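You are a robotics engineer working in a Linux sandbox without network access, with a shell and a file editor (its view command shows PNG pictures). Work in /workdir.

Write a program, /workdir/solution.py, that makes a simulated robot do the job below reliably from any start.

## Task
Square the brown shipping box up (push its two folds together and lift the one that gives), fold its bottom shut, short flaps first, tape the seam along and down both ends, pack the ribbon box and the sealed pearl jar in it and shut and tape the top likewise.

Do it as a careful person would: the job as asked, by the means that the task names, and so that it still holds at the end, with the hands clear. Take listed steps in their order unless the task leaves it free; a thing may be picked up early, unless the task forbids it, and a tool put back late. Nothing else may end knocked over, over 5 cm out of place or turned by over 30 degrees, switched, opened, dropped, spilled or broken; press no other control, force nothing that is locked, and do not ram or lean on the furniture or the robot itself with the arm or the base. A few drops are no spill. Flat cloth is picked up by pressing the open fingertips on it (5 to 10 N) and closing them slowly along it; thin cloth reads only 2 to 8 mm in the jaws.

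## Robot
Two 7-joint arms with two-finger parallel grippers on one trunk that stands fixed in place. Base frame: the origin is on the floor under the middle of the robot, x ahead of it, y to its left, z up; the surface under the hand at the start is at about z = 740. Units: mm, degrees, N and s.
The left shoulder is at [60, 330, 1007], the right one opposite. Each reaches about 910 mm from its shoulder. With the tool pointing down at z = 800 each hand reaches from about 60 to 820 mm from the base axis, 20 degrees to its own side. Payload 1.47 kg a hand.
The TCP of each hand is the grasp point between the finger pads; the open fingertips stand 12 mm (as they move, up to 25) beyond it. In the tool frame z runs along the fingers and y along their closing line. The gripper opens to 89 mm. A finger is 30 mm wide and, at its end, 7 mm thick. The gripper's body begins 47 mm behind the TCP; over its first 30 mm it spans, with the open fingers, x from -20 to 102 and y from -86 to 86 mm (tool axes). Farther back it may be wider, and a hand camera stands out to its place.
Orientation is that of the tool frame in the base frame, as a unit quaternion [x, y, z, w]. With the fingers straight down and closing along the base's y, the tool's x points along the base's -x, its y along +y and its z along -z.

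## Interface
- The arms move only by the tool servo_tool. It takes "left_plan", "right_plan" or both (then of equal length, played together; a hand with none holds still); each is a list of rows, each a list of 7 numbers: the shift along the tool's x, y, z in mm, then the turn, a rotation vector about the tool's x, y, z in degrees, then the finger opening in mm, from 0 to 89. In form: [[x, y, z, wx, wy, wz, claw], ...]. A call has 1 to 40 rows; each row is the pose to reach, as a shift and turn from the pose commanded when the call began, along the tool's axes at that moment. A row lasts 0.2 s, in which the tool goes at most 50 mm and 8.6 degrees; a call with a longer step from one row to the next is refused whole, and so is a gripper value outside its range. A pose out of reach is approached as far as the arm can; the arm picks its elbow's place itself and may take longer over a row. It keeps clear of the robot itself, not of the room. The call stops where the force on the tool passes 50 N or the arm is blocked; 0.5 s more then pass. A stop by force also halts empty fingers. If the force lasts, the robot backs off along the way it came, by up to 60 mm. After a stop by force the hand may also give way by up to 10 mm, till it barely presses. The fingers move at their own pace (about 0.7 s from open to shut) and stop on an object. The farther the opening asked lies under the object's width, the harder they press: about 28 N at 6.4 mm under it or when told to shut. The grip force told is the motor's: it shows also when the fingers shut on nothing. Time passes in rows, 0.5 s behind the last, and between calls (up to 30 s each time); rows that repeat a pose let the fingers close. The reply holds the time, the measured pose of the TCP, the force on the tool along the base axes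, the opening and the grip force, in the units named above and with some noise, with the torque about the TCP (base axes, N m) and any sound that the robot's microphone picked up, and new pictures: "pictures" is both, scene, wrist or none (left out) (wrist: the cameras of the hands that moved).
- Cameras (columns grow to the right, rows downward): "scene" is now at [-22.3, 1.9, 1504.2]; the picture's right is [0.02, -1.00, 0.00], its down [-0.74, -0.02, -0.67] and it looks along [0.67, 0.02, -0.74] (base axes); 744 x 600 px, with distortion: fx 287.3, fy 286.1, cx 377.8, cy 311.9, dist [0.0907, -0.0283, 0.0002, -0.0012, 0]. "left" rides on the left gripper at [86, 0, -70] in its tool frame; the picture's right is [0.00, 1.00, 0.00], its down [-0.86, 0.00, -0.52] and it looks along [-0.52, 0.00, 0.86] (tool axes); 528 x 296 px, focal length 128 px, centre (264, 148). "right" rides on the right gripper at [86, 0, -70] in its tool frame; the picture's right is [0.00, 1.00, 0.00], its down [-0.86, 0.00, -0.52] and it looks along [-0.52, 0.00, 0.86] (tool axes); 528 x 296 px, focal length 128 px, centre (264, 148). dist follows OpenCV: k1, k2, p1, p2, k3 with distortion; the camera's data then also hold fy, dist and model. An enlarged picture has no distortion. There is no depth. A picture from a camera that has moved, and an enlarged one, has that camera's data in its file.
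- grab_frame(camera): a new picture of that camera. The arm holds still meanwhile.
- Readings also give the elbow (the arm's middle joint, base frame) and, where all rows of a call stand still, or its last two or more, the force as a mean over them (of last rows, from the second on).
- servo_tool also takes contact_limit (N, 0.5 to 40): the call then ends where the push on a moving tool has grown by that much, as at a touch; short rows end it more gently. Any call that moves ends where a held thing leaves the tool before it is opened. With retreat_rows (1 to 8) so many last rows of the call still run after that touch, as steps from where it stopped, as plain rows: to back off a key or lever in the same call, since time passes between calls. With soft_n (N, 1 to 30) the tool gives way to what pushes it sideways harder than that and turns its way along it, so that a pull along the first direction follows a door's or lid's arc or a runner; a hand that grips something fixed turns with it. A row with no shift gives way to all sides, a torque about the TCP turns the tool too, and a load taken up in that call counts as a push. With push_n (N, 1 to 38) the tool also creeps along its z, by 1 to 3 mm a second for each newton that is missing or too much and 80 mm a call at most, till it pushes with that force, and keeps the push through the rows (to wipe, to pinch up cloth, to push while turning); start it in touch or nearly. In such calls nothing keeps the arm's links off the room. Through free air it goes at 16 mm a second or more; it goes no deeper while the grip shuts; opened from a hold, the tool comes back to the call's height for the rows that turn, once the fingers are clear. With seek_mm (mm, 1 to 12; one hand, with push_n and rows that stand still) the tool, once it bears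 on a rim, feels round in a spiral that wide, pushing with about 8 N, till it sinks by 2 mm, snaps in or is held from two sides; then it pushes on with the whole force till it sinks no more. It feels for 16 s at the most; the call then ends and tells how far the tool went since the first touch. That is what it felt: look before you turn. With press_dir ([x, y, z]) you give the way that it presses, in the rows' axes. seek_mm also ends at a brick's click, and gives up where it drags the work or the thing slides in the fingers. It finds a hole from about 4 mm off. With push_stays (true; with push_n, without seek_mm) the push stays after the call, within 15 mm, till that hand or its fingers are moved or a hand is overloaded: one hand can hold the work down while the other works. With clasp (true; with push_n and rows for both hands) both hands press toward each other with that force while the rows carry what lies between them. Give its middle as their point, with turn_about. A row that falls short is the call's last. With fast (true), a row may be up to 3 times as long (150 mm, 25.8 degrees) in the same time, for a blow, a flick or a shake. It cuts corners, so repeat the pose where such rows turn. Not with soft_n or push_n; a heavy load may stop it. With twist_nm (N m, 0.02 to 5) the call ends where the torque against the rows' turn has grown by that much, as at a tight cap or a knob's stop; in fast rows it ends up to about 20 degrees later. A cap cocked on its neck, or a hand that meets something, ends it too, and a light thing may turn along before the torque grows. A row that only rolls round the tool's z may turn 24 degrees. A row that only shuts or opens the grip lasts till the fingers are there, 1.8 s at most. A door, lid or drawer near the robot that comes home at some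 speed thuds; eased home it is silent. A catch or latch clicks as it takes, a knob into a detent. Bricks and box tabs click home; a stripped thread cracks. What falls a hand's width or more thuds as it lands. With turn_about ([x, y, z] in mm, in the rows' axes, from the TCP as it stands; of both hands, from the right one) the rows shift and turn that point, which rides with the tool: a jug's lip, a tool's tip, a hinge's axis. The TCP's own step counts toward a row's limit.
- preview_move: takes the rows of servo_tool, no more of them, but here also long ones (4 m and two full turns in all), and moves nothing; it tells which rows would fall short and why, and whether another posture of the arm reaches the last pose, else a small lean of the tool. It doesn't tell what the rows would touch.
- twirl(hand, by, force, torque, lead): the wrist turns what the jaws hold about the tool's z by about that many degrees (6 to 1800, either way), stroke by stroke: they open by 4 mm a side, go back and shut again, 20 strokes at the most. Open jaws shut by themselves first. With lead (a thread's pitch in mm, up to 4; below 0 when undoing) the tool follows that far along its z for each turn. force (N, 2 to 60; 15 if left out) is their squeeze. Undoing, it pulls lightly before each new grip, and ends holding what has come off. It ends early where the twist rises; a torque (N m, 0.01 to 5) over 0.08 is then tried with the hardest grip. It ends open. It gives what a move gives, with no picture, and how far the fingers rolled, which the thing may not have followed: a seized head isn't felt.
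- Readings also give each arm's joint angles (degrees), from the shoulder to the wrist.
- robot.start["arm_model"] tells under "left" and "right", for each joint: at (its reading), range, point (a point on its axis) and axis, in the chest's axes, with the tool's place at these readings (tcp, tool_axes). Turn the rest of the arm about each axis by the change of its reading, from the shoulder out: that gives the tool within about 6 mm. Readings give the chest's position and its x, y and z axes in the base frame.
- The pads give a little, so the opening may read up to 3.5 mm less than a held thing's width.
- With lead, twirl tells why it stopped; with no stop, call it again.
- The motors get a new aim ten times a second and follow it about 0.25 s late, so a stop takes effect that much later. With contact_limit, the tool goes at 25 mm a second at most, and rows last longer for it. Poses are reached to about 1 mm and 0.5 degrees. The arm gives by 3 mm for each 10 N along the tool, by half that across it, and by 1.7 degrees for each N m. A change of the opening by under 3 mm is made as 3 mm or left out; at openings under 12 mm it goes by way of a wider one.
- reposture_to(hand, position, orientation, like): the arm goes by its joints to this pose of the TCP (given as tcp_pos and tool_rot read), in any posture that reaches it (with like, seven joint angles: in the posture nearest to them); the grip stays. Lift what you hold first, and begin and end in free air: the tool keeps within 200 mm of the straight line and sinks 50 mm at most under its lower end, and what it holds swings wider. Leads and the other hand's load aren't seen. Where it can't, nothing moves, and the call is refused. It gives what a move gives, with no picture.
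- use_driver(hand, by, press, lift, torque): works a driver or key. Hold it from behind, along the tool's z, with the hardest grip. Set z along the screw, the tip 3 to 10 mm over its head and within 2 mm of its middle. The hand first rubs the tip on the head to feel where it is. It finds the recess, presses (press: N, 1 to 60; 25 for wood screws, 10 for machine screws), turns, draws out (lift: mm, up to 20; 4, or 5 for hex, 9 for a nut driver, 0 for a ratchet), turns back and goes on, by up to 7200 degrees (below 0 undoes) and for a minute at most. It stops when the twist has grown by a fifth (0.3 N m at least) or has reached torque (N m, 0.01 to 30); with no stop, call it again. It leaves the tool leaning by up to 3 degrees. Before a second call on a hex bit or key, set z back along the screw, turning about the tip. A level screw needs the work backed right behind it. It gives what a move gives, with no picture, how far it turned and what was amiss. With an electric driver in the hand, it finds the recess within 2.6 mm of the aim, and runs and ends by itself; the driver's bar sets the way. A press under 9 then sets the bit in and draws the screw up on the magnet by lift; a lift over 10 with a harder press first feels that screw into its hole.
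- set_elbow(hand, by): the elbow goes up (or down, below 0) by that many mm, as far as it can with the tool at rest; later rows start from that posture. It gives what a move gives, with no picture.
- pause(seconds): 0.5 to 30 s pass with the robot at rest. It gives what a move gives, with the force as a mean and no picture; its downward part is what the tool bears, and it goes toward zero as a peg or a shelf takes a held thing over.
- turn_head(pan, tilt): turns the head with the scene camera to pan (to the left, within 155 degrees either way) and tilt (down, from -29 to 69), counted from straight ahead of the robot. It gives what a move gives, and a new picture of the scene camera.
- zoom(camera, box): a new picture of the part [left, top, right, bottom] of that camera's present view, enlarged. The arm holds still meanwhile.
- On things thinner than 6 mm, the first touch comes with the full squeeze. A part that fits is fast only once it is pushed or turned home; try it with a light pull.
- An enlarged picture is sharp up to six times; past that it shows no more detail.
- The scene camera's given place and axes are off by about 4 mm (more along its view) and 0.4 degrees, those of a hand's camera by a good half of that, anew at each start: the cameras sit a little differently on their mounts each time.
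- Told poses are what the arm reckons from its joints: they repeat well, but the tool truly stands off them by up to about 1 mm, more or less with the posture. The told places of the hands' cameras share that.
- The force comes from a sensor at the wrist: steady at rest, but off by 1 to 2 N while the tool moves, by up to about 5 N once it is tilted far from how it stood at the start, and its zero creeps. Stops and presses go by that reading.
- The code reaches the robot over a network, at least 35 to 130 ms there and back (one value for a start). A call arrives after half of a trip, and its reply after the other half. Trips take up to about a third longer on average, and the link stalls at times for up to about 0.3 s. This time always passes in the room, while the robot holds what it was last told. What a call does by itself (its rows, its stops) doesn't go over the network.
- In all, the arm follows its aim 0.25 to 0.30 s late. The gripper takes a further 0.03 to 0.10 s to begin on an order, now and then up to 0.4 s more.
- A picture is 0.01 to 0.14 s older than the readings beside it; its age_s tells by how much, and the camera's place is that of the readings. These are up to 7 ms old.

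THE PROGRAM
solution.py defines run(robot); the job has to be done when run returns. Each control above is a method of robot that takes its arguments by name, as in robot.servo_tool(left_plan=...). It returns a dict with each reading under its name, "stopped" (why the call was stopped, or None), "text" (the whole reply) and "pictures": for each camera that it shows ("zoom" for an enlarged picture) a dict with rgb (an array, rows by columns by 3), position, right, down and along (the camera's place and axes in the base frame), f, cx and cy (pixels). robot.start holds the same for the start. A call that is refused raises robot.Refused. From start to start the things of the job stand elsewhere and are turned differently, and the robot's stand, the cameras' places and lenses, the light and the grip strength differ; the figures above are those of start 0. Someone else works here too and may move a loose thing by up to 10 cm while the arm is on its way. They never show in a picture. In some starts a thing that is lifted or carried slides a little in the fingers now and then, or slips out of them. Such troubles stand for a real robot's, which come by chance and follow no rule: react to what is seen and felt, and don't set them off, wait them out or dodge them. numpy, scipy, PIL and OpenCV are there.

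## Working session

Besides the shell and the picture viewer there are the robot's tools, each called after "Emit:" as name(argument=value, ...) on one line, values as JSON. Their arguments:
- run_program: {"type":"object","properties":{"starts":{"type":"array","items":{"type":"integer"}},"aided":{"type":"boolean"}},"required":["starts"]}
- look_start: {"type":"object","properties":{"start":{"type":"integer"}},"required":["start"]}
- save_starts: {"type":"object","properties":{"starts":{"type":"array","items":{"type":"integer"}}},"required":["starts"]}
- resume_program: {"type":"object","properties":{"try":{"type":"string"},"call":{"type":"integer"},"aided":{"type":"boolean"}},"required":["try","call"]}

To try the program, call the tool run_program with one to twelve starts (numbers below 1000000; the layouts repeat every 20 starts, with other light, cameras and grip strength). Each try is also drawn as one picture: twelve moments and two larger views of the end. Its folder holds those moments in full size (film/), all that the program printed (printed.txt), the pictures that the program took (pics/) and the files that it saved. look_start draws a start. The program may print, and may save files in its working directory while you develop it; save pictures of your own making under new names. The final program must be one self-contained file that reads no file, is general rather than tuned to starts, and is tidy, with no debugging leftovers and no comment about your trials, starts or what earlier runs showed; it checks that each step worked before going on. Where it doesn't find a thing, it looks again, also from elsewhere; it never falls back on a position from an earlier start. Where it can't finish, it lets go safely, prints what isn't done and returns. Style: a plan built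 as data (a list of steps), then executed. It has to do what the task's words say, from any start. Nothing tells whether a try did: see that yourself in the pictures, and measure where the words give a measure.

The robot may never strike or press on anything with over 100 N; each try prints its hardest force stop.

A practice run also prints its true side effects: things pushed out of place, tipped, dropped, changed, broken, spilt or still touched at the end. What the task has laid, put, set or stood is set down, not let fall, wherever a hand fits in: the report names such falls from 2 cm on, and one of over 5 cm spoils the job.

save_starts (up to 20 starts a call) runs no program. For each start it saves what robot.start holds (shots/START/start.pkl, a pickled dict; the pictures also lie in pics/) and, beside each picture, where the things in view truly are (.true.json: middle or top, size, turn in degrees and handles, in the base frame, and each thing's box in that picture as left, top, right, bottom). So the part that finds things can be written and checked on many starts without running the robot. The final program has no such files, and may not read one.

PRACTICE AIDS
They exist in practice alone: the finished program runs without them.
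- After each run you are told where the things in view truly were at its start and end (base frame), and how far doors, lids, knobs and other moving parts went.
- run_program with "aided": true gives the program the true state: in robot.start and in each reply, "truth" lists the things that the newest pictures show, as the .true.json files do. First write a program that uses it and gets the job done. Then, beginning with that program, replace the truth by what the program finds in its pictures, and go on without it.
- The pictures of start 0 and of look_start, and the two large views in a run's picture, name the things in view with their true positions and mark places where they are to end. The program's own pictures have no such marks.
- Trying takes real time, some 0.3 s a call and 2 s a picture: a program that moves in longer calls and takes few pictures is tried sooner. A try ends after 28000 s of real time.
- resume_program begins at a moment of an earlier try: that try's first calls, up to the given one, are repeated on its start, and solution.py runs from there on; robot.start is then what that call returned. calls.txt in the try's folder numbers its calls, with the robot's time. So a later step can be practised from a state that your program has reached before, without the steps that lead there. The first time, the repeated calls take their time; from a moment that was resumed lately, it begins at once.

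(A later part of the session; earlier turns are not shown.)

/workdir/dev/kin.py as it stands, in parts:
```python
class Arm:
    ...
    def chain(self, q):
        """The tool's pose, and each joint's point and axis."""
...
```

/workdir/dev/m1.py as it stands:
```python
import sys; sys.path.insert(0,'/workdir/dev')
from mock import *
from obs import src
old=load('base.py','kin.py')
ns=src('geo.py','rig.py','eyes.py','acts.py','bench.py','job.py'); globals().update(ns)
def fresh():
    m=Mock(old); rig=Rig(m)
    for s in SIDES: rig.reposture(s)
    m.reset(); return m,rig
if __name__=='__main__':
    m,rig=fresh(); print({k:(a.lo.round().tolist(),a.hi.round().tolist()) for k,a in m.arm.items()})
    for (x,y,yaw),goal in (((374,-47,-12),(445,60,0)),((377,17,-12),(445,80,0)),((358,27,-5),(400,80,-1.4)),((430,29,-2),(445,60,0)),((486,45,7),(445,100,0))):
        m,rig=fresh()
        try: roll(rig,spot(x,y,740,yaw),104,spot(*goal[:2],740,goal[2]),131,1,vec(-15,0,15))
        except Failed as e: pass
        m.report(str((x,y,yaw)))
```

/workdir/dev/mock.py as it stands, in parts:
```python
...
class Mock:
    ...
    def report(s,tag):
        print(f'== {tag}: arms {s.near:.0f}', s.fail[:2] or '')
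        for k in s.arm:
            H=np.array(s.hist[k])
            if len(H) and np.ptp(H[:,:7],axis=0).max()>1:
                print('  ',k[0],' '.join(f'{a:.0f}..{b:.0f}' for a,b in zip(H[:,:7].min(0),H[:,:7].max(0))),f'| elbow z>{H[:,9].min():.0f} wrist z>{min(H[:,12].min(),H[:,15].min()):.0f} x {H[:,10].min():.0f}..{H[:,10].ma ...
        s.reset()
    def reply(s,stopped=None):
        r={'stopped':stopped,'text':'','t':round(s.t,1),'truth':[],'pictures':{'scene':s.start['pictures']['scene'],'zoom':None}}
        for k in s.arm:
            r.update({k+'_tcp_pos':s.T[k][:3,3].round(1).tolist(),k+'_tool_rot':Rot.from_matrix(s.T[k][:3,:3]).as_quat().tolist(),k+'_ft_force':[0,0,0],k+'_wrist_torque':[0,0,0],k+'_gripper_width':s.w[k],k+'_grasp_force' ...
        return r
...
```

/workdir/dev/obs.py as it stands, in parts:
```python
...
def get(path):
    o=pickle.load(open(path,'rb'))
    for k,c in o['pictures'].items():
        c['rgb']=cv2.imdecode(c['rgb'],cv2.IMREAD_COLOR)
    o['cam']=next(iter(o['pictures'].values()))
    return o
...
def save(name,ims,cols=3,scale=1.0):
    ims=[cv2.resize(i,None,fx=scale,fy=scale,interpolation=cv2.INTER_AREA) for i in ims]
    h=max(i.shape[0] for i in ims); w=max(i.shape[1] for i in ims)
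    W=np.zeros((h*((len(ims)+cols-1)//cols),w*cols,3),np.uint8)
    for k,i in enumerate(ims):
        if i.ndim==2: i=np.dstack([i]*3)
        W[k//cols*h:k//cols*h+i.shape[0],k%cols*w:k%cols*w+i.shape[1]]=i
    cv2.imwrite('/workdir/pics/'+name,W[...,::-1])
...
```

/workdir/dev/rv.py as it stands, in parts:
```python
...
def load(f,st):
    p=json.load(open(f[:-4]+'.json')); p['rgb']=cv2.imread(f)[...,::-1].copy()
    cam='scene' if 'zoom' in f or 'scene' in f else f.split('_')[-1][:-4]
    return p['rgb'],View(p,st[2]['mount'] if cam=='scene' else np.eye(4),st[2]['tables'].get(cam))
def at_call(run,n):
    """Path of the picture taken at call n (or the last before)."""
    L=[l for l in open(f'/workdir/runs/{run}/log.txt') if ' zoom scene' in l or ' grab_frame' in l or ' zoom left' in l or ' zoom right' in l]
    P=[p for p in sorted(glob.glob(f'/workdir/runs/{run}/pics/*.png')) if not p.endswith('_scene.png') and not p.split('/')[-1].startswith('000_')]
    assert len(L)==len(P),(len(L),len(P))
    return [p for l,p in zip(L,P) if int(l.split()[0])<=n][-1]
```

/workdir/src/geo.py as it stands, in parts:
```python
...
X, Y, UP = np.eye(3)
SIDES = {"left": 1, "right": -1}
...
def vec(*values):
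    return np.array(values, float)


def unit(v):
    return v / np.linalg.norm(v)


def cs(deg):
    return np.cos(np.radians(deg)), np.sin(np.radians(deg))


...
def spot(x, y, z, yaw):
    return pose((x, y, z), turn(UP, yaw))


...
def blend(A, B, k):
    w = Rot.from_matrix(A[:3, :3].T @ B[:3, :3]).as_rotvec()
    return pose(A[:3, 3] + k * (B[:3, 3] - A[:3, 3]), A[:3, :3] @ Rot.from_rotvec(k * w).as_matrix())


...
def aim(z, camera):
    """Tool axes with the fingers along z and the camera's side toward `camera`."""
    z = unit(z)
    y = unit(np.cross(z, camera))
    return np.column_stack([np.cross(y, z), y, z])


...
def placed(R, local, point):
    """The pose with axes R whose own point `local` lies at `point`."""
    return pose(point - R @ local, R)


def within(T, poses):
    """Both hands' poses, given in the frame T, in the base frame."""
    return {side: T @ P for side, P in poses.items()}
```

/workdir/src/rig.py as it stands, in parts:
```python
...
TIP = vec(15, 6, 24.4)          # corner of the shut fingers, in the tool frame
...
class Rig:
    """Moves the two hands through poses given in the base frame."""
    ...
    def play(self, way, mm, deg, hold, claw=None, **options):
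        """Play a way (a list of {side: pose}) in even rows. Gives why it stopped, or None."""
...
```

```bash
cd /workdir && cat > dev/t.py <<'E'
from rv import *
ims=[cv2.resize(cv2.imread(at_call(r,n)),(600,484)) for r,n in (('049_start18',12),('049_start18',38),('049_start18',64),('049_start35',64),('049_start17',12),('049_start35',12))]
cv2.imwrite('pics/t.png',np.vstack([np.hstack(ims[:3]),np.hstack(ims[3:])]))
E
dev/py dev/t.py; ls runs/049_start35/film runs/049_start17/film; cat runs/049_start35/calls.txt | sed -n 63,75p
```

```text
runs/049_start17/film:
00_0s.png
01_9s.png
02_16s.png
03_31s.png
04_37s.png
05_48s.png
06_54s.png
07_70s.png
08_77s.png
09_91s.png
10_100s.png
11_112s.png

runs/049_start35/film:
00_0s.png
01_9s.png
02_24s.png
03_37s.png
04_49s.png
05_64s.png
06_83s.png
07_98s.png
08_112s.png
09_127s.png
10_143s.png
11_158s.png
63 139.9 s servo_tool
64 139.9 s zoom
65 141.5 s servo_tool
66 142.1 s servo_tool
67 143.0 s servo_tool
68 144.5 s servo_tool
69 147.5 s servo_tool
70 147.5 s zoom
71 151.7 s servo_tool
72 151.7 s zoom
73 153.3 s servo_tool
74 154.9 s servo_tool
75 157.8 s servo_tool
```

View /workdir/pics/t.png

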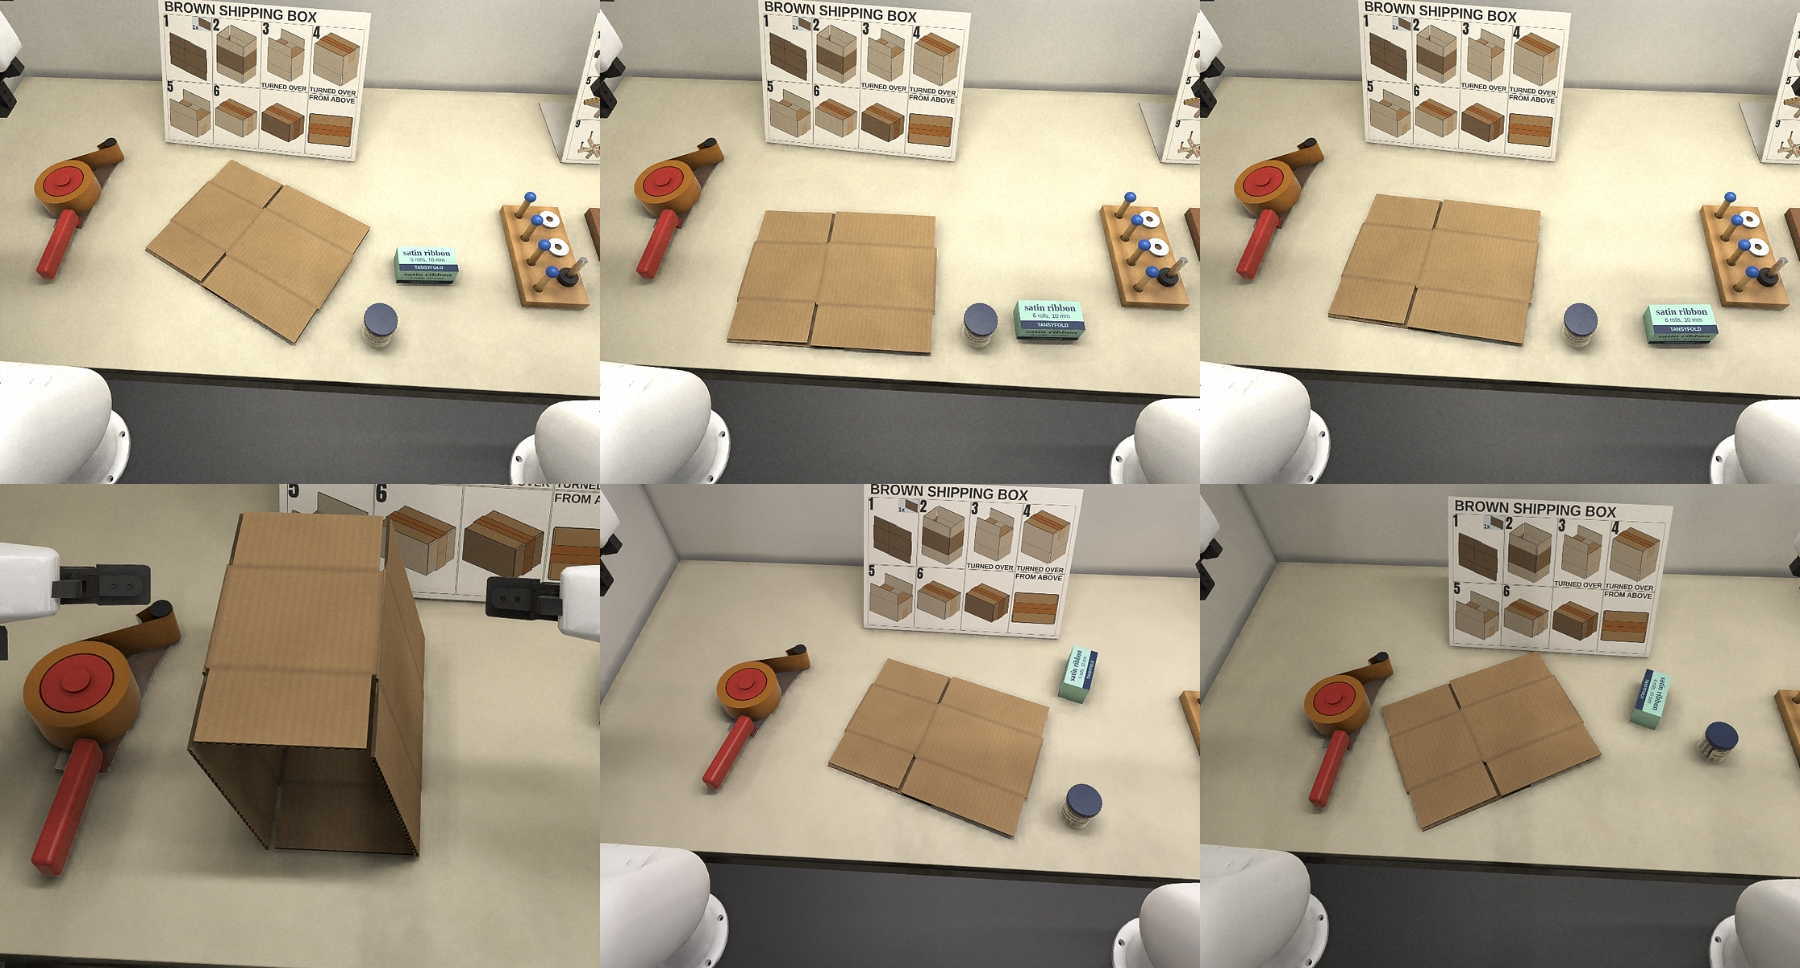

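```bash
cd /workdir && python3 - <<'E'
import cv2,numpy as np
ims=[cv2.imread(f) for f in ('runs/049_start35/film/10_143s.png','runs/049_start17/film/09_91s.png','runs/049_start35/pics/000_scene.png','runs/049_start17/pics/000_scene.png')]
print([i.shape for i in ims])
ims=[cv2.resize(i,(800,int(800*i.shape[0]/i.shape[1]))) for i in ims]
cv2.imwrite('pics/t.png',np.vstack([np.hstack(ims[:2]),np.hstack(ims[2:])]))
E
cat dev/m2.py | head -60; ls dev
```

```text
[(400, 640, 3), (400, 640, 3), (600, 744, 3), (600, 744, 3)]
from m1 import *
class E:  pass
def tr(f,*a):
    try: f(*a)
    except Failed as e: return
def fake(rig):
    rig.n=0
    def force(side):
        rig.n+=1; return vec(0,SIDES[side]*rig.n*2,0)
    rig.force=force
for (x,y,yaw),goal,way,h0,h1,hold in (((340,-130,-15),(400,0,0),0,104,104,(0,0,15)),((340,110,15),(400,140,0),0,104,104,(0,0,15)),((360,-100,0),(400,0,0),1,104,131,(-15,0,15)),((440,-100,-14),(400,0,0),1,104,131,(-15,0,15)),((440,110,14),(400,140,0),1,104,131,(-15,0,15)),
    ((400,0,-1.4),(400,0,-1.4),-1,131,104,(12,0,25)),((400,140,-1.4),(400,140,-1.4),-1,131,104,(12,0,25)),((400,0,-1.4),(400,0,-1.4),-1,104,64,(42,0,35)),((400,140,-1.4),(400,140,-1.4),-1,104,64,(42,0,35)),
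    ((400,0,-1.4),(365,0,-10),0,64,64,(0,0,25)),((400,140,-1.4),(365,140,-10),0,64,64,(0,0,25))):
    m,rig=fresh(); fake(rig)
    tr(roll,rig,spot(x,y,740,yaw),h0,spot(*goal[:2],740,goal[2]),h1,way,vec(*hold),4)
    m.report(str((x,y,yaw,way)))
base.py
box.py
e1.py
e10.py
e11.py
e12.py
e13.py
e14.py
e15.py
e16.py
e17.py
e18.py
e2.py
e3.py
e4.py
e5.py
e6.py
e7.py
e8.py
e9.py
ed.py
fitik.py
gf.py
ghost.py
gun.py
kin.py
lg.sh
m1.py
m2.py
mk.sh
mock.py
mont.py
mounts.pkl
obs.py
off.py
py
rv.py
show.sh
steps.py
t.py
t1.py
t2.py
t3.py
t4.py
tc2.py
tc3.py
v1.py
v10.py
v11.py
v12.py
v13.py
v2.py
v3.py
v4.py
v5.py
v6.py
v7.py
v8.py
v9.py
viz.py
```

View /workdir/pics/t.png

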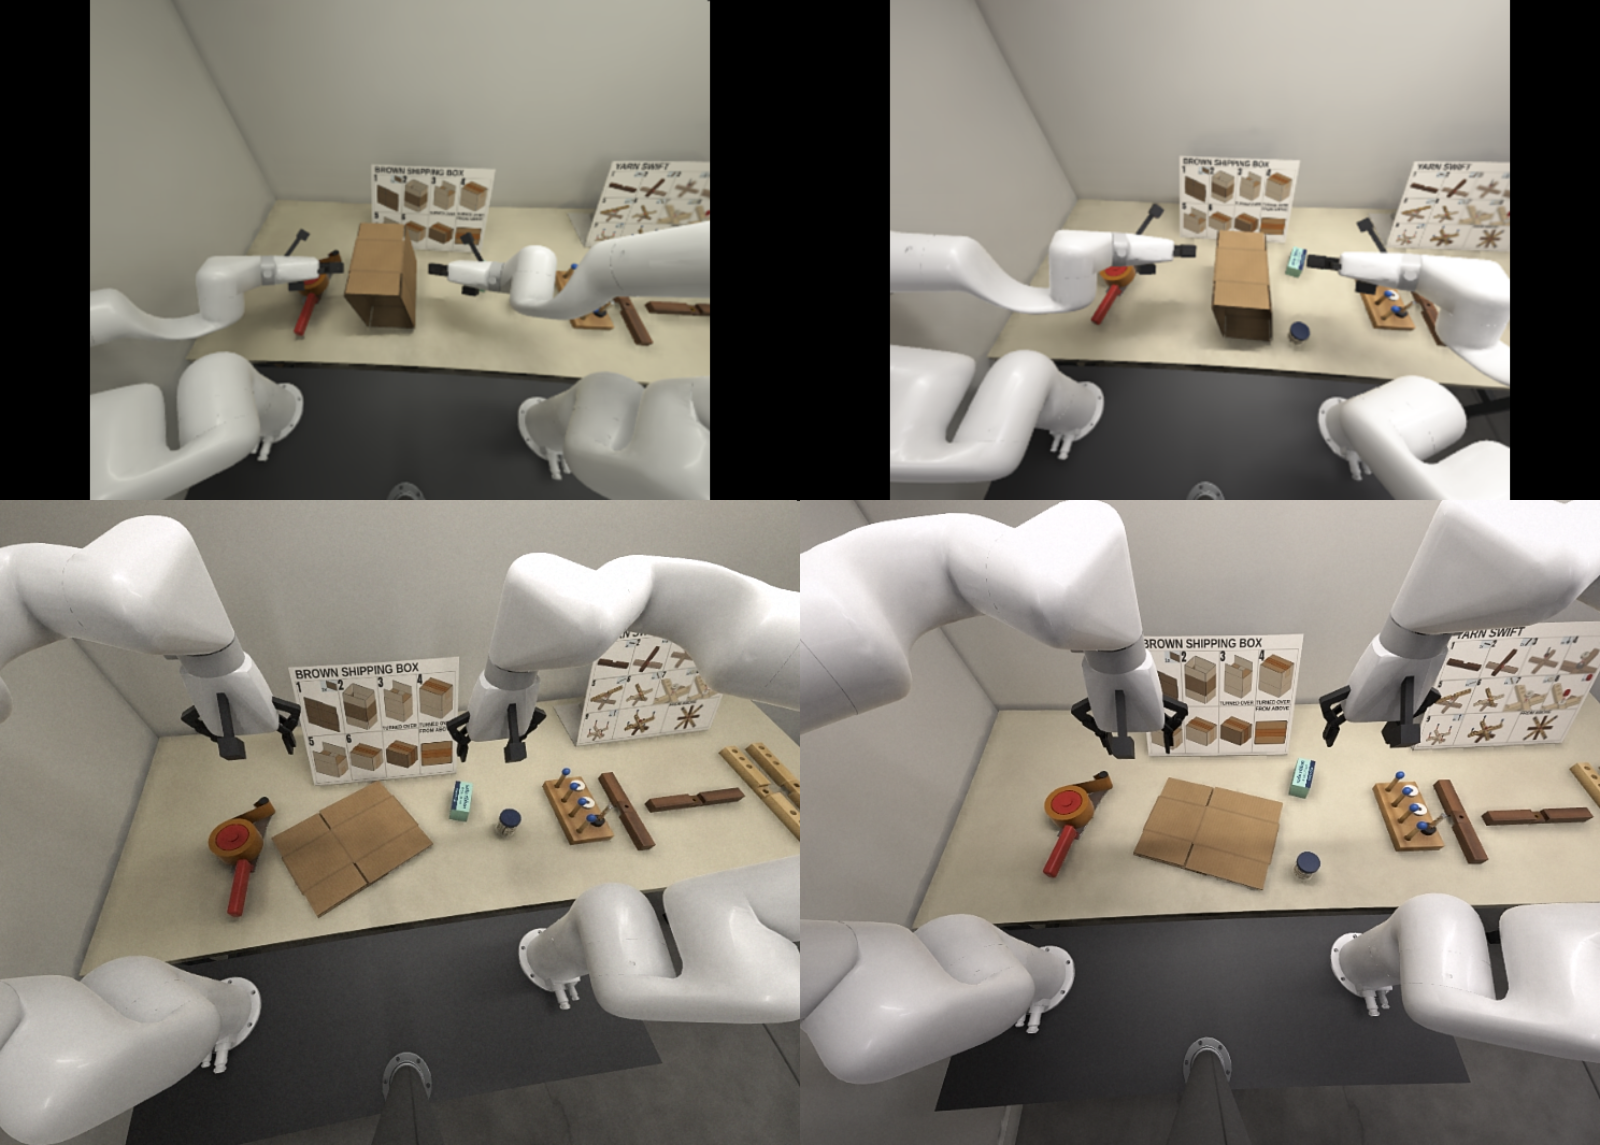

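```bash
cd /workdir && cat dev/m1.py dev/mock.py dev/kin.py; cat dev/obs.py
```

```text
import sys; sys.path.insert(0,'/workdir/dev')
from mock import *
from obs import src
old=load('base.py','kin.py')
ns=src('geo.py','rig.py','eyes.py','acts.py','bench.py','job.py'); globals().update(ns)
def fresh():
    m=Mock(old); rig=Rig(m)
    for s in SIDES: rig.reposture(s)
    m.reset(); return m,rig
if __name__=='__main__':
    m,rig=fresh(); print({k:(a.lo.round().tolist(),a.hi.round().tolist()) for k,a in m.arm.items()})
    for (x,y,yaw),goal in (((374,-47,-12),(445,60,0)),((377,17,-12),(445,80,0)),((358,27,-5),(400,80,-1.4)),((430,29,-2),(445,60,0)),((486,45,7),(445,100,0))):
        m,rig=fresh()
        try: roll(rig,spot(x,y,740,yaw),104,spot(*goal[:2],740,goal[2]),131,1,vec(-15,0,15))
        except Failed as e: pass
        m.report(str((x,y,yaw)))
"""Kinematic stand-in for the robot: follows rows by min-norm IK and records postures."""
import numpy as np, pickle
from scipy.spatial.transform import Rotation as Rot
def segdist(a,b,c,d):
    P=a+np.linspace(0,1,8)[:,None]*(b-a); Q=c+np.linspace(0,1,8)[:,None]*(d-c)
    return np.linalg.norm(P[:,None]-Q[None],axis=2).min()
class Mock:
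    class Refused(Exception): pass
    def __init__(s, ns, n=0):
        s.ns=ns; s.start=pickle.load(open(f'/workdir/shots/{n}/start.pkl','rb'))
        s.arm={k:ns['Arm'](s.start,k) for k in ('left','right')}
        s.q={k:np.array(s.start[k+'_joint angles'],float) for k in s.arm}
        s.w={k:88.8 for k in s.arm}; s.T={k:s.arm[k].chain(s.q[k])[0] for k in s.arm}
        s.reset(); s.t=0
    def reset(s): s.hist={k:[] for k in s.arm}; s.near=1e9; s.fail=[]
    def note(s):
        P={}
        for k in s.arm:
            T,p,a=s.arm[k].chain(s.q[k]); P[k]=[p[0],p[2],p[3],p[4],p[6],T[:3,3]-80*T[:3,2]]
            s.hist[k].append(np.r_[s.q[k],p[3],p[4],p[6]])
        s.near=min(s.near,*[segdist(a,b,c,d) for a,b in zip(P['left'][2:],P['left'][3:]) for c,d in zip(P['right'][2:],P['right'][3:])])
    def report(s,tag):
        print(f'== {tag}: arms {s.near:.0f}', s.fail[:2] or '')
        for k in s.arm:
            H=np.array(s.hist[k])
            if len(H) and np.ptp(H[:,:7],axis=0).max()>1:
                print('  ',k[0],' '.join(f'{a:.0f}..{b:.0f}' for a,b in zip(H[:,:7].min(0),H[:,:7].max(0))),f'| elbow z>{H[:,9].min():.0f} wrist z>{min(H[:,12].min(),H[:,15].min()):.0f} x {H[:,10].min():.0f}..{H[:,10].max():.0f}')
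        s.reset()
    def reply(s,stopped=None):
        r={'stopped':stopped,'text':'','t':round(s.t,1),'truth':[],'pictures':{'scene':s.start['pictures']['scene'],'zoom':None}}
        for k in s.arm:
            r.update({k+'_tcp_pos':s.T[k][:3,3].round(1).tolist(),k+'_tool_rot':Rot.from_matrix(s.T[k][:3,:3]).as_quat().tolist(),k+'_ft_force':[0,0,0],k+'_wrist_torque':[0,0,0],k+'_gripper_width':s.w[k],k+'_grasp_force':0,k+'_joint angles':s.q[k].tolist()})
        return r
    def servo_tool(s,left_plan=None,right_plan=None,**kw):
        plans={k:p for k,p in (('left',left_plan),('right',right_plan)) if p}
        T0=dict(s.T); n=len(next(iter(plans.values())))
        if 'contact_limit' in kw: n=max(1,int(n*.7))
        for i in range(n):
            for k,p in plans.items():
                T=T0[k]@s.ns['pose'](p[i][:3],Rot.from_rotvec(p[i][3:6],degrees=True).as_matrix())
                q=s.arm[k].solve(T,s.q[k],60)
                if q is None: s.fail.append((k,T[:3,3].round().tolist()))
                else: s.q[k]=q
                s.T[k]=T; s.w[k]=p[i][6]
            s.note(); s.t+=.2
        return s.reply('the force on the tool changed' if 'contact_limit' in kw else None)
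    def reposture_to(s,hand,position,orientation,like=None):
        T=s.ns['pose'](position,Rot.from_quat(orientation).as_matrix())
        q=s.arm[hand].solve(T,like if like is not None else s.q[hand],200)
        if q is None: s.fail.append((hand,'repost'))
        else: s.q[hand]=q
        s.T[hand]=T; s.note(); return s.reply()
    def __getattr__(s,name):
        return lambda **kw: s.reply()
def load(*files):
    ns={}
    for f in files: exec(compile(open('/workdir/dev/'+f).read(),f,'exec'),ns)
    return ns


class Arm:
    """Kinematics of one arm, in the base frame."""

    def __init__(self, start, side):
        m = start["arm_model"][side]
        axes = np.array(start["chest axes"], float).T
        origin = np.array(start["chest position"], float)
        self.at = np.array(m["at"], float)
        self.lo, self.hi = np.array(m["range"], float).T
        self.point = np.array(m["point"], float) @ axes.T + origin
        self.axis = np.array([unit(axes @ a) for a in m["axis"]])
        self.tool = pose(axes @ m["tcp"] + origin, axes @ Rot.from_matrix(np.array(m["tool_axes"], float).T).as_matrix())
        self.skew = np.array([np.cross(np.eye(3), a) for a in self.axis])

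    def chain(self, q):
        """The tool's pose, and each joint's point and axis."""
        a = np.radians(q - self.at)[:, None, None]
        turns = np.eye(3) + np.sin(a) * self.skew + (1 - np.cos(a)) * self.skew @ self.skew
        R, t = np.eye(3), np.zeros(3)
        points, axes = np.empty((7, 3)), np.empty((7, 3))
        for i in range(7):
            points[i], axes[i] = R @ self.point[i] + t, R @ self.axis[i]
            R = R @ turns[i]
            t = points[i] - R @ self.point[i]
        return pose(t, R) @ self.tool, points, axes

    def margin(self, q):
        return float(np.minimum(q - self.lo, self.hi - q).min())

    def solve(self, T, q, steps=40):
        """Joint angles near q that reach T, or None."""
        q = np.array(q, float)
        for _ in range(steps):
            F, points, axes = self.chain(q)
            err = np.r_[(T[:3, 3] - F[:3, 3]) / 300, Rot.from_matrix(T[:3, :3] @ F[:3, :3].T).as_rotvec()]
            if np.abs(err).max() < 2e-3:
                return q
            J = np.vstack([np.cross(axes, F[:3, 3] - points).T / 300, axes.T])
            dq = np.degrees(J.T @ np.linalg.solve(J @ J.T + 1e-3 * np.eye(6), err))
            q = np.clip(q + dq * min(1, 20 / np.abs(dq).max()), self.lo, self.hi)
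        return None
import pickle, glob, cv2, numpy as np, sys
sys.path.insert(0,'/workdir/dev')
def get(path):
    o=pickle.load(open(path,'rb'))
    for k,c in o['pictures'].items():
        c['rgb']=cv2.imdecode(c['rgb'],cv2.IMREAD_COLOR)
    o['cam']=next(iter(o['pictures'].values()))
    return o
def obs(run,start,tag):
    return [get(f) for f in sorted(glob.glob(f'/workdir/runs/{run:03d}_start{start}/obs_*_{tag}.pkl'))]
def src(*files):
    ns={}
    for f in files: exec(compile(open('/workdir/src/'+f).read(),f,'exec'),ns)
    return ns
def save(name,ims,cols=3,scale=1.0):
    ims=[cv2.resize(i,None,fx=scale,fy=scale,interpolation=cv2.INTER_AREA) for i in ims]
    h=max(i.shape[0] for i in ims); w=max(i.shape[1] for i in ims)
    W=np.zeros((h*((len(ims)+cols-1)//cols),w*cols,3),np.uint8)
    for k,i in enumerate(ims):
        if i.ndim==2: i=np.dstack([i]*3)
        W[k//cols*h:k//cols*h+i.shape[0],k%cols*w:k%cols*w+i.shape[1]]=i
    cv2.imwrite('/workdir/pics/'+name,W[...,::-1])
def draw(rgb,view,parts,colour=None):
    im=rgb.copy() if colour is None else np.dstack([((view.colours[colour]+1)*127).astype(np.uint8)]*3)
    for solids in parts.values():
        cv2.drawContours(im,cv2.findContours(view.outline(solids),cv2.RETR_LIST,cv2.CHAIN_APPROX_NONE)[0],-1,(0,255,0),1)
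    return im
def crop(im,uv,h,k=2):
    u,v=np.round(uv).astype(int); pad=cv2.copyMakeBorder(im,h,h,h,h,0)
    return cv2.resize(pad[v:v+2*h,u:u+2*h],None,fx=k,fy=k,interpolation=cv2.INTER_NEAREST)
```

```bash
cd /workdir && cat > dev/w1.py <<'E'
from rv import *
ims=[]
for n in range(20):
    s=pickle.load(open(f'/workdir/shots/{n}/start.pkl','rb')); p=s['pictures']['scene']
    xs,ys=np.meshgrid(np.arange(1100,100,-4),np.arange(1100,300,-4),indexing='ij')
    P=np.dstack([xs,ys,0*xs+740.])
    L=(P-p['position'])@np.column_stack([p[a] for a in ('right','down','along')])
    K=np.array([[p['f'],0,p['cx']],[0,p.get('fy',p['f']),p['cy']],[0,0,1]])
    uv=cv2.projectPoints(L.reshape(-1,3),np.zeros(3),np.zeros(3),K,np.array(p['dist'],float))[0].reshape(*xs.shape,2).astype(np.float32)
    im=cv2.remap(np.ascontiguousarray(p['rgb']),uv,None,cv2.INTER_LINEAR)
    for y in range(500,1100,100): cv2.line(im,((1100-y)//4,0),((1100-y)//4,12),(255,0,0),1); cv2.line(im,((1100-y)//4,130),((1100-y)//4,136),(255,0,0),1)
    cv2.putText(im,str(n),(3,240),0,0.7,(255,0,0),2)
    ims.append(im)
save('t.png',ims,7,1.2)
E
dev/py dev/w1.py
```

```text
(no output)
```

View /workdir/pics/t.png

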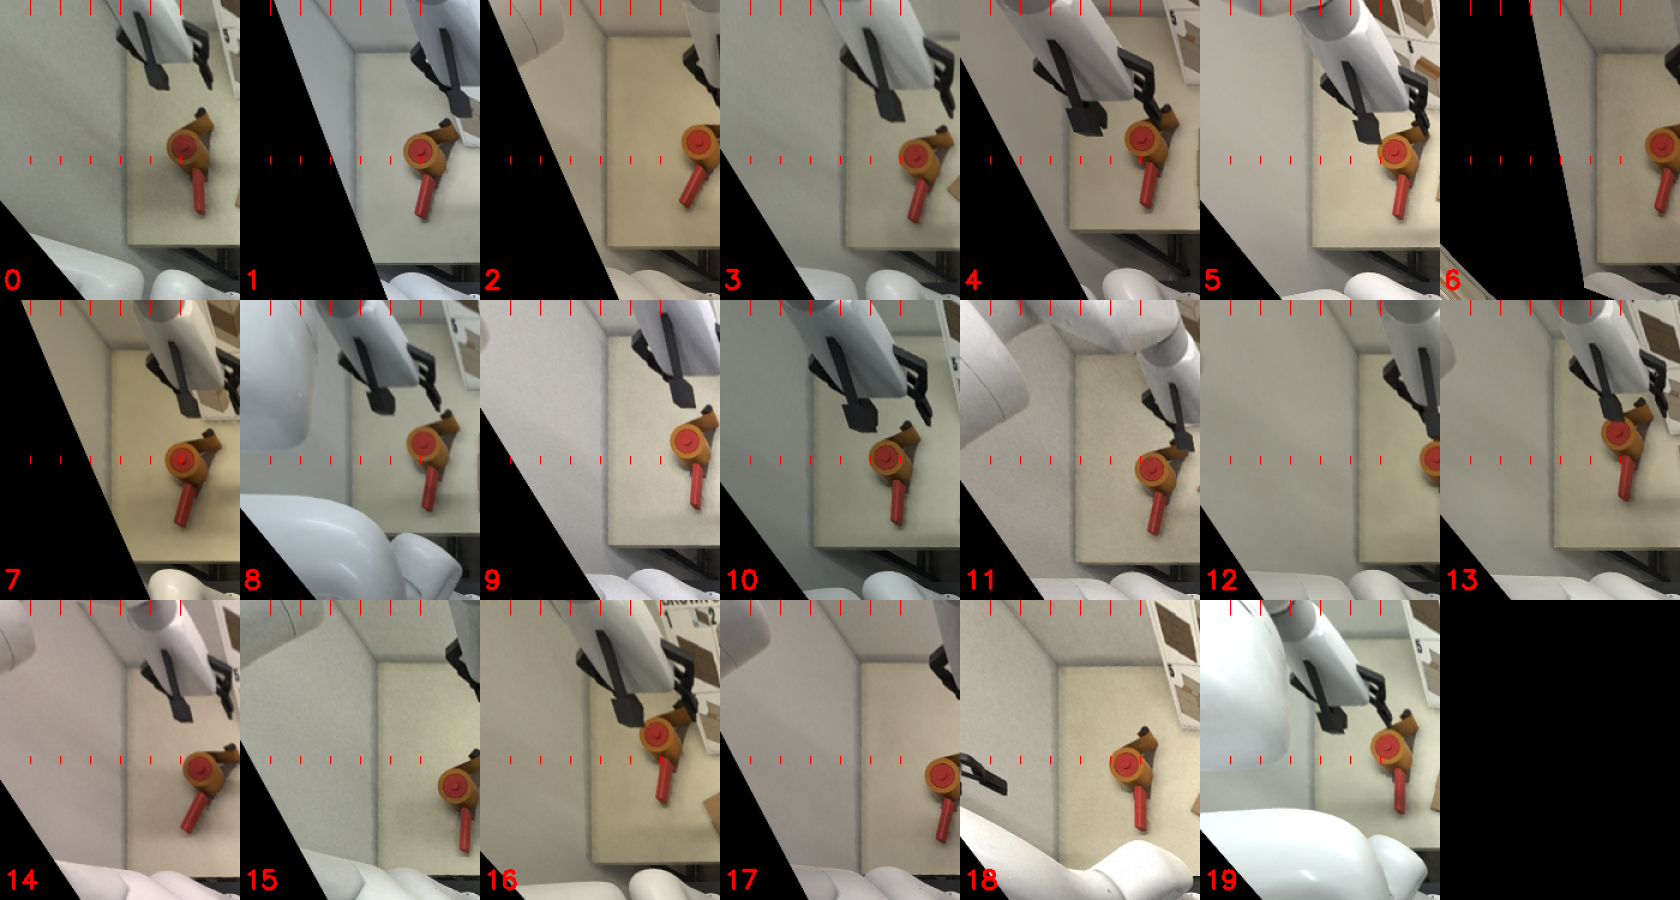

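```bash
cd /workdir && python3 - <<'E'
s=open('dev/mock.py').read()
s=s.replace("""f'| elbow z>{H[:,9].min():.0f} wrist""","""f'| elbow z>{H[:,9].min():.0f} |y|<{np.abs(H[:,8]).max():.0f} wrist |y|<{np.abs(H[:,[11,14]]).max():.0f}""")
s=s.replace("""k+'_joint angles':s.q[k].tolist()})""","""k+'_joint angles':s.q[k].tolist(),k+'_elbow':s.arm[k].chain(s.q[k])[1][3].tolist()})""")
open('dev/mock.py','w').write(s)
E
cat > dev/m3.py <<'E'
from m1 import *
def tr(f,*a):
    try: f(*a)
    except Failed as e: return
def fake(rig):
    rig.n=0
    def force(side):
        rig.n+=1; return vec(0,SIDES[side]*rig.n*2,rig.n*3)
    rig.force=force
def one(tag,f,*a):
    m,rig=fresh(); fake(rig); tr(f,rig,*a); m.hist['right']=[]; m.report(tag)
if __name__=='__main__':
    m,rig=fresh(); print(m.reply()['left_elbow'], m.arm['left'].chain(m.q['left'])[1].round())
    S=lambda x,y,w: spot(x,y,740,w)
    one('17 roll',roll,S(389,-90,-2),104,S(445,60,0),131,1,vec(-15,0,15))
    one('35 roll',roll,S(415,81,0),104,S(420,80,0),131,1,vec(-15,0,15))
    one('15 roll',roll,S(420,57,0),104,S(420,60,0),131,1,vec(-15,0,15))
    one('6 roll',roll,S(434,-74,0),104,S(445,60,0),131,1,vec(-15,0,15))
    one('12 roll',roll,S(482,-111,0),104,S(445,60,0),131,1,vec(-15,0,15))
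    one('carry',roll,S(347,-72,0),104,S(420,80,0),104,0,vec(0,0,15))
    one('roll2',roll,S(445,60,0),131,S(445,60,0),104,-1,vec(12,0,25))
    one('roll3',roll,S(445,60,0),104,S(445,60,0),64,-1,vec(42,0,35))
    one('square',square,S(430,0,0),0)
    one('square',square,S(430,120,0),0)
    one('short',fold_short,S(445,60,0),195)
    one('long',fold_long,S(445,60,0),195,-25)
    one('raise',raise_long,S(445,60,0),128,-60)
E
dev/py dev/m3.py
```

```text
[-30.880274903422446, 331.8624388778451, 1290.275951901012] [[  60.  330. 1007.]
 [  60.  330. 1007.]
 [ -77.  323. 1266.]
 [ -31.  332. 1290.]
 [ 305.  388. 1377.]
 [ 305.  388. 1377.]
 [ 380.  400. 1280.]]
== 17 roll: arms 330 
   l -1..67 -49..36 -67..-7 109..163 -21..133 24..118 -121..11 | elbow z>1223 |y|<468 wrist |y|<442 z>917 x 224..514
== 35 roll: arms 331 
   l -2..73 -46..36 -82..-9 113..164 -21..88 38..120 -116..12 | elbow z>1228 |y|<464 wrist |y|<459 z>917 x 238..493
== 15 roll: arms 331 
   l -2..77 -46..35 -79..-9 114..164 -21..97 37..118 -118..12 | elbow z>1229 |y|<463 wrist |y|<444 z>917 x 241..492
== 6 roll: arms 331 
   l -1..64 -43..35 -64..-7 109..158 -20..129 28..117 -117..10 | elbow z>1226 |y|<443 wrist |y|<442 z>917 x 249..514
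== 12 roll: arms 331 
   l -1..52 -37..31 -47..-7 110..150 -15..130 31..112 -113..5 | elbow z>1236 |y|<411 wrist |y|<443 z>917 x 279..512
== carry: arms 331 
   l -2..29 -36..6 -26..-2 116..158 -4..97 51..92 -58..-6 | elbow z>1275 |y|<371 wrist |y|<441 z>936 x 278..380
== roll2: arms 331 
   l -25..7 -37..24 -17..9 106..159 2..102 59..109 -117..5 | elbow z>1254 |y|<346 wrist |y|<438 z>909 x 261..503
== roll3: arms 331 
   l -27..6 -38..30 -16..10 103..161 2..103 59..109 -119..5 | elbow z>1233 |y|<349 wrist |y|<437 z>899 x 255..533
== square: arms 312 
   l -2..16 -28..11 -6..15 120..147 -1..69 23..88 -48..0 | elbow z>1285 |y|<334 wrist |y|<385 z>906 x 309..379
== square: arms 312 
   l -2..11 -28..8 -16..2 120..148 -2..57 28..88 -53..-8 | elbow z>1289 |y|<347 wrist |y|<436 z>906 x 308..385
== short: arms 145 [('left', [586.0, 60.0, 1063.0]), ('left', [586.0, 60.0, 1063.0])]
   l -3..20 -28..47 -7..14 36..116 -3..2 62..112 -9..32 | elbow z>1170 |y|<332 wrist |y|<400 z>1064 x 305..590
== long: arms 186 
   l -2..15 -27..-9 -9..0 116..137 1..51 53..91 -20..-4 | elbow z>1292 |y|<343 wrist |y|<390 z>1068 x 312..374
== raise: arms 155 
   l -2..16 -27..-6 -7..6 118..141 -0..34 46..90 -18..-2 | elbow z>1291 |y|<339 wrist |y|<388 z>1033 x 312..373
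```

```bash
cd /workdir && cat src/exp.sh; cat > src/x1.py <<'E'
def show(rig, tag):
    r = rig.reply
    print(tag, np.round(r["left_tcp_pos"]).tolist(), np.round(r["left_joint angles"]).tolist(), "elbow", np.round(r["left_elbow"]).tolist(), "| R", np.round(r["right_joint angles"]).tolist(), np.round(r["right_elbow"]).tolist())

def run(robot):
    rig = Rig(robot); rig.claw = dict.fromkeys(SIDES, 0)
    show(rig, "start")
    way, hold_at = 1, vec(-15, 0, 15)
    wrists = unit(UP - way * X)
    def clasp(half):
        axes = {side: aim(-sign * Y * cs(30)[0] - wrists * cs(30)[1], X + way * UP) for side, sign in SIDES.items()}
        return {side: placed(R, (0, np.sign(R[:, 1] @ wrists) * TIP[1], TIP[2]), hold_at + SIDES[side] * half * Y) for side, R in axes.items()}
    goal = within(spot(415, 81, 740 + 104 + 140, 0), clasp(135))
    A = dict(rig.aimed)
    for k in (0.25, 0.5, 0.75, 1):
        rig.play({s: blend(A[s], goal[s], k) for s in SIDES}, 30, 7, 0); show(rig, k)
    r = robot.set_elbow(hand="left", by=100); rig.reply = r; show(rig, "set"); print(r["text"][:300])
    rig.play(within(spot(415, 81, 740 + 104 + 40, 0), clasp(120)), 30, 7, 1); show(rig, "down")
E
src/exp.sh x1.py
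```

```text
#!/bin/bash
# exp.sh file.py : final code + experiment's own run()
cd /workdir/src; cat geo.py rig.py eyes.py acts.py bench.py job.py "$1" > /workdir/solution.py; python3 -m py_compile /workdir/solution.py && echo ok
ok
```

Emit:
resume_program(try="049_start35", call=62)

```text
start 35: the program ran to its end; ended at 144 s after 6 calls; force stops 0; side effects: none; picture: runs/050_start35/film.png
truly, at the start (base frame, mm): ribbon box middle [486.0, -239.0, 764.0], turned 160.0 degrees; brown shipping box inside top [333.0, 106.0, 813.0], turned -63.0 degrees; sealed pearl jar middle [391.0, -340.0, 771.0], turned -67.0 degrees; brown shipping box left top flap middle [451.0, 199.0, 748.0], turned to 0.0 degrees (shut 90.0, open 0.0); brown shipping box left wall middle [368.0, 157.0, 748.0], turned to 2.0 degrees (shut 90.0, open 0.0); brown shipping box front top flap middle [468.0, 174.0, 742.0], turned to 0.0 degrees (shut 90.0, open 0.0); brown shipping box back bottom flap middle [358.0, -38.0, 751.0], turned to 0.0 degrees (shut 90.0, open 0.0); red tape gun middle [401.0, 340.0, 769.0], turned -3.0 degrees; brown shipping box left bottom flap middle [286.0, 116.0, 748.0], turned to 0.0 degrees (shut 90.0, open 0.0); brown shipping box back top flap middle [531.0, 49.0, 751.0], turned to 0.0 degrees (shut 90.0, open 0.0); brown shipping box back wall middle [444.0, 5.0, 751.0], turned to 178.0 degrees (shut 90.0, open 0.0); brown shipping box front bottom flap middle [296.0, 87.0, 742.0], turned to 0.0 degrees (shut 90.0, open 0.0); yarn peg middle [395.0, -515.0, 789.0], turned 90.0 degrees; yarn peg middle [445.0, -515.0, 789.0], turned 90.0 degrees; yarn peg middle [345.0, -515.0, 789.0], turned 90.0 degrees; yarn peg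 middle [495.0, -515.0, 789.0], turned 90.0 degrees
truly, at the end (base frame, mm): brown shipping box middle [418.0, 154.0, 841.0], turned -90.0 degrees; ribbon box middle [486.0, -239.0, 764.0], turned 160.0 degrees; brown shipping box inside top [363.0, 84.0, 856.0], turned -90.0 degrees; sealed pearl jar middle [391.0, -340.0, 771.0], turned -67.0 degrees; brown shipping box back wall middle [418.0, 10.0, 842.0], turned to 102.0 degrees (shut 90.0, open 0.0); brown shipping box front bottom flap middle [321.0, 154.0, 841.0], turned to 0.0 degrees (shut 90.0, open 0.0); brown shipping box back bottom flap middle [321.0, 10.0, 842.0], turned to 0.0 degrees (shut 90.0, open 0.0); brown shipping box left wall middle [418.0, 103.0, 941.0], turned to 78.0 degrees (shut 90.0, open 0.0); brown shipping box left bottom flap middle [325.0, 103.0, 941.0], turned to 0.0 degrees (shut 90.0, open 0.0); brown shipping box back top flap middle [514.0, 10.0, 842.0], turned to 0.0 degrees (shut 90.0, open 0.0); brown shipping box front top flap middle [514.0, 154.0, 841.0], turned to 0.1 degrees (shut 90.0, open 0.0); brown shipping box left top flap middle [510.0, 103.0, 941.0], turned to 0.0 degrees (shut 90.0, open 0.0); red tape gun middle [401.0, 340.0, 769.0], turned -3.0 degrees; brown shipping box right wall middle [418.0, 61.0, 742.0], turned to 78.0 degrees (shut 90.0, open 0.0); brown shipping box right bottom flap middle [325.0, 61.0, 742.0], turned to 0.4 degrees (shut 90.0, open 0.0); brown shipping box right top flap middle [510.0, 61.0, 742.0], turned to 0.2 degrees (shut 90.0, open 0.0)
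truly, parts that move: brown shipping box left top flap turns from 90 (shut) to 0 (open) degrees: 0 at the start, 0 to 0 on the way, 0 at the end; brown shipping box left wall turns from 90 (shut) to 0 (open) degrees: 2 at the start, 2 to 135 on the way, 78 at the end; brown shipping box front top flap turns from 90 (shut) to 0 (open) degrees: 0 at the start, 0 to 0.1 on the way, 0.1 at the end; brown shipping box back bottom flap turns from 90 (shut) to 0 (open) degrees: 0 at the start, 0 to 0 on the way, 0 at the end; brown shipping box left bottom flap turns from 90 (shut) to 0 (open) degrees: 0 at the start, 0 to 0 on the way, 0 at the end; brown shipping box back top flap turns from 90 (shut) to 0 (open) degrees: 0 at the start, 0 to 0 on the way, 0 at the end; brown shipping box back wall turns from 90 (shut) to 0 (open) degrees: 178 at the start, 45 to 178 on the way, 102 at the end; brown shipping box front bottom flap turns from 90 (shut) to 0 (open) degrees: 0 at the start, 0 to 0 on the way, 0 at the end
start [380.0, 401.0, 1130.0] [12.0, -29.0, -17.0, 116.0, -8.0, 92.0, -3.0] elbow [-34.0, 365.0, 1287.0] | R [-0.0, -29.0, 0.0, 117.0, 0.0, 92.0, 0.0] [-36.0, -330.0, 1289.0]
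0.25 [384.0, 359.0, 1098.0] [16.0, -39.0, -23.0, 130.0, 1.0, 79.0, -9.0] elbow [-75.0, 390.0, 1265.0] | R [5.0, -38.0, -2.0, 132.0, 13.0, 76.0, -5.0] [-77.0, -344.0, 1271.0]
0.5 [387.0, 320.0, 1067.0] [20.0, -48.0, -29.0, 144.0, 11.0, 64.0, -19.0] elbow [-106.0, 418.0, 1238.0] | R [12.0, -44.0, -5.0, 147.0, 28.0, 58.0, -15.0] [-102.0, -371.0, 1253.0]
0.75 [390.0, 279.0, 1035.0] [28.0, -54.0, -40.0, 156.0, 21.0, 50.0, -35.0] elbow [-113.0, 460.0, 1211.0] | R [28.0, -44.0, -11.0, 159.0, 51.0, 36.0, -36.0] [-83.0, -419.0, 1253.0]
1 [394.0, 239.0, 1003.0] [42.0, -60.0, -59.0, 164.0, 30.0, 38.0, -56.0] elbow [-87.0, 525.0, 1177.0] | R [54.0, -36.0, -28.0, 159.0, 97.0, 27.0, -87.0] [3.0, -452.0, 1272.0]
set [394.0, 239.0, 1004.0] [11.0, -36.0, -30.0, 160.0, 63.0, 62.0, -80.0] elbow [-66.0, 381.0, 1272.0] | R [54.0, -36.0, -28.0, 159.0, 96.0, 26.0, -87.0] [3.0, -452.0, 1272.0]
t: 142.6
left_tcp_pos: [393.8, 239.4, 1003.6]
left_tool_rot: [0.8, -0.192, 0.328, 0.463]
left_ft_force: [-0.3, -0.1, 0.8]
left_wrist_torque: [0.1, 0.03, 0.03]
left_gripper_width: 0.0
left_grasp_force: 23.0
left_joint angles: [10.9, -35.5, -30.0, 159.9, 62.8, 61.7, -79.7]
left_elbow: [-66.0, 381.0, 1
down [393.0, 224.0, 903.0] [19.0, -16.0, -37.0, 162.0, 78.0, 62.0, -104.0] elbow [31.0, 373.0, 1300.0] | R [57.0, -14.0, -35.0, 159.0, 118.0, 44.0, -114.0] [71.0, -369.0, 1302.0]
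```

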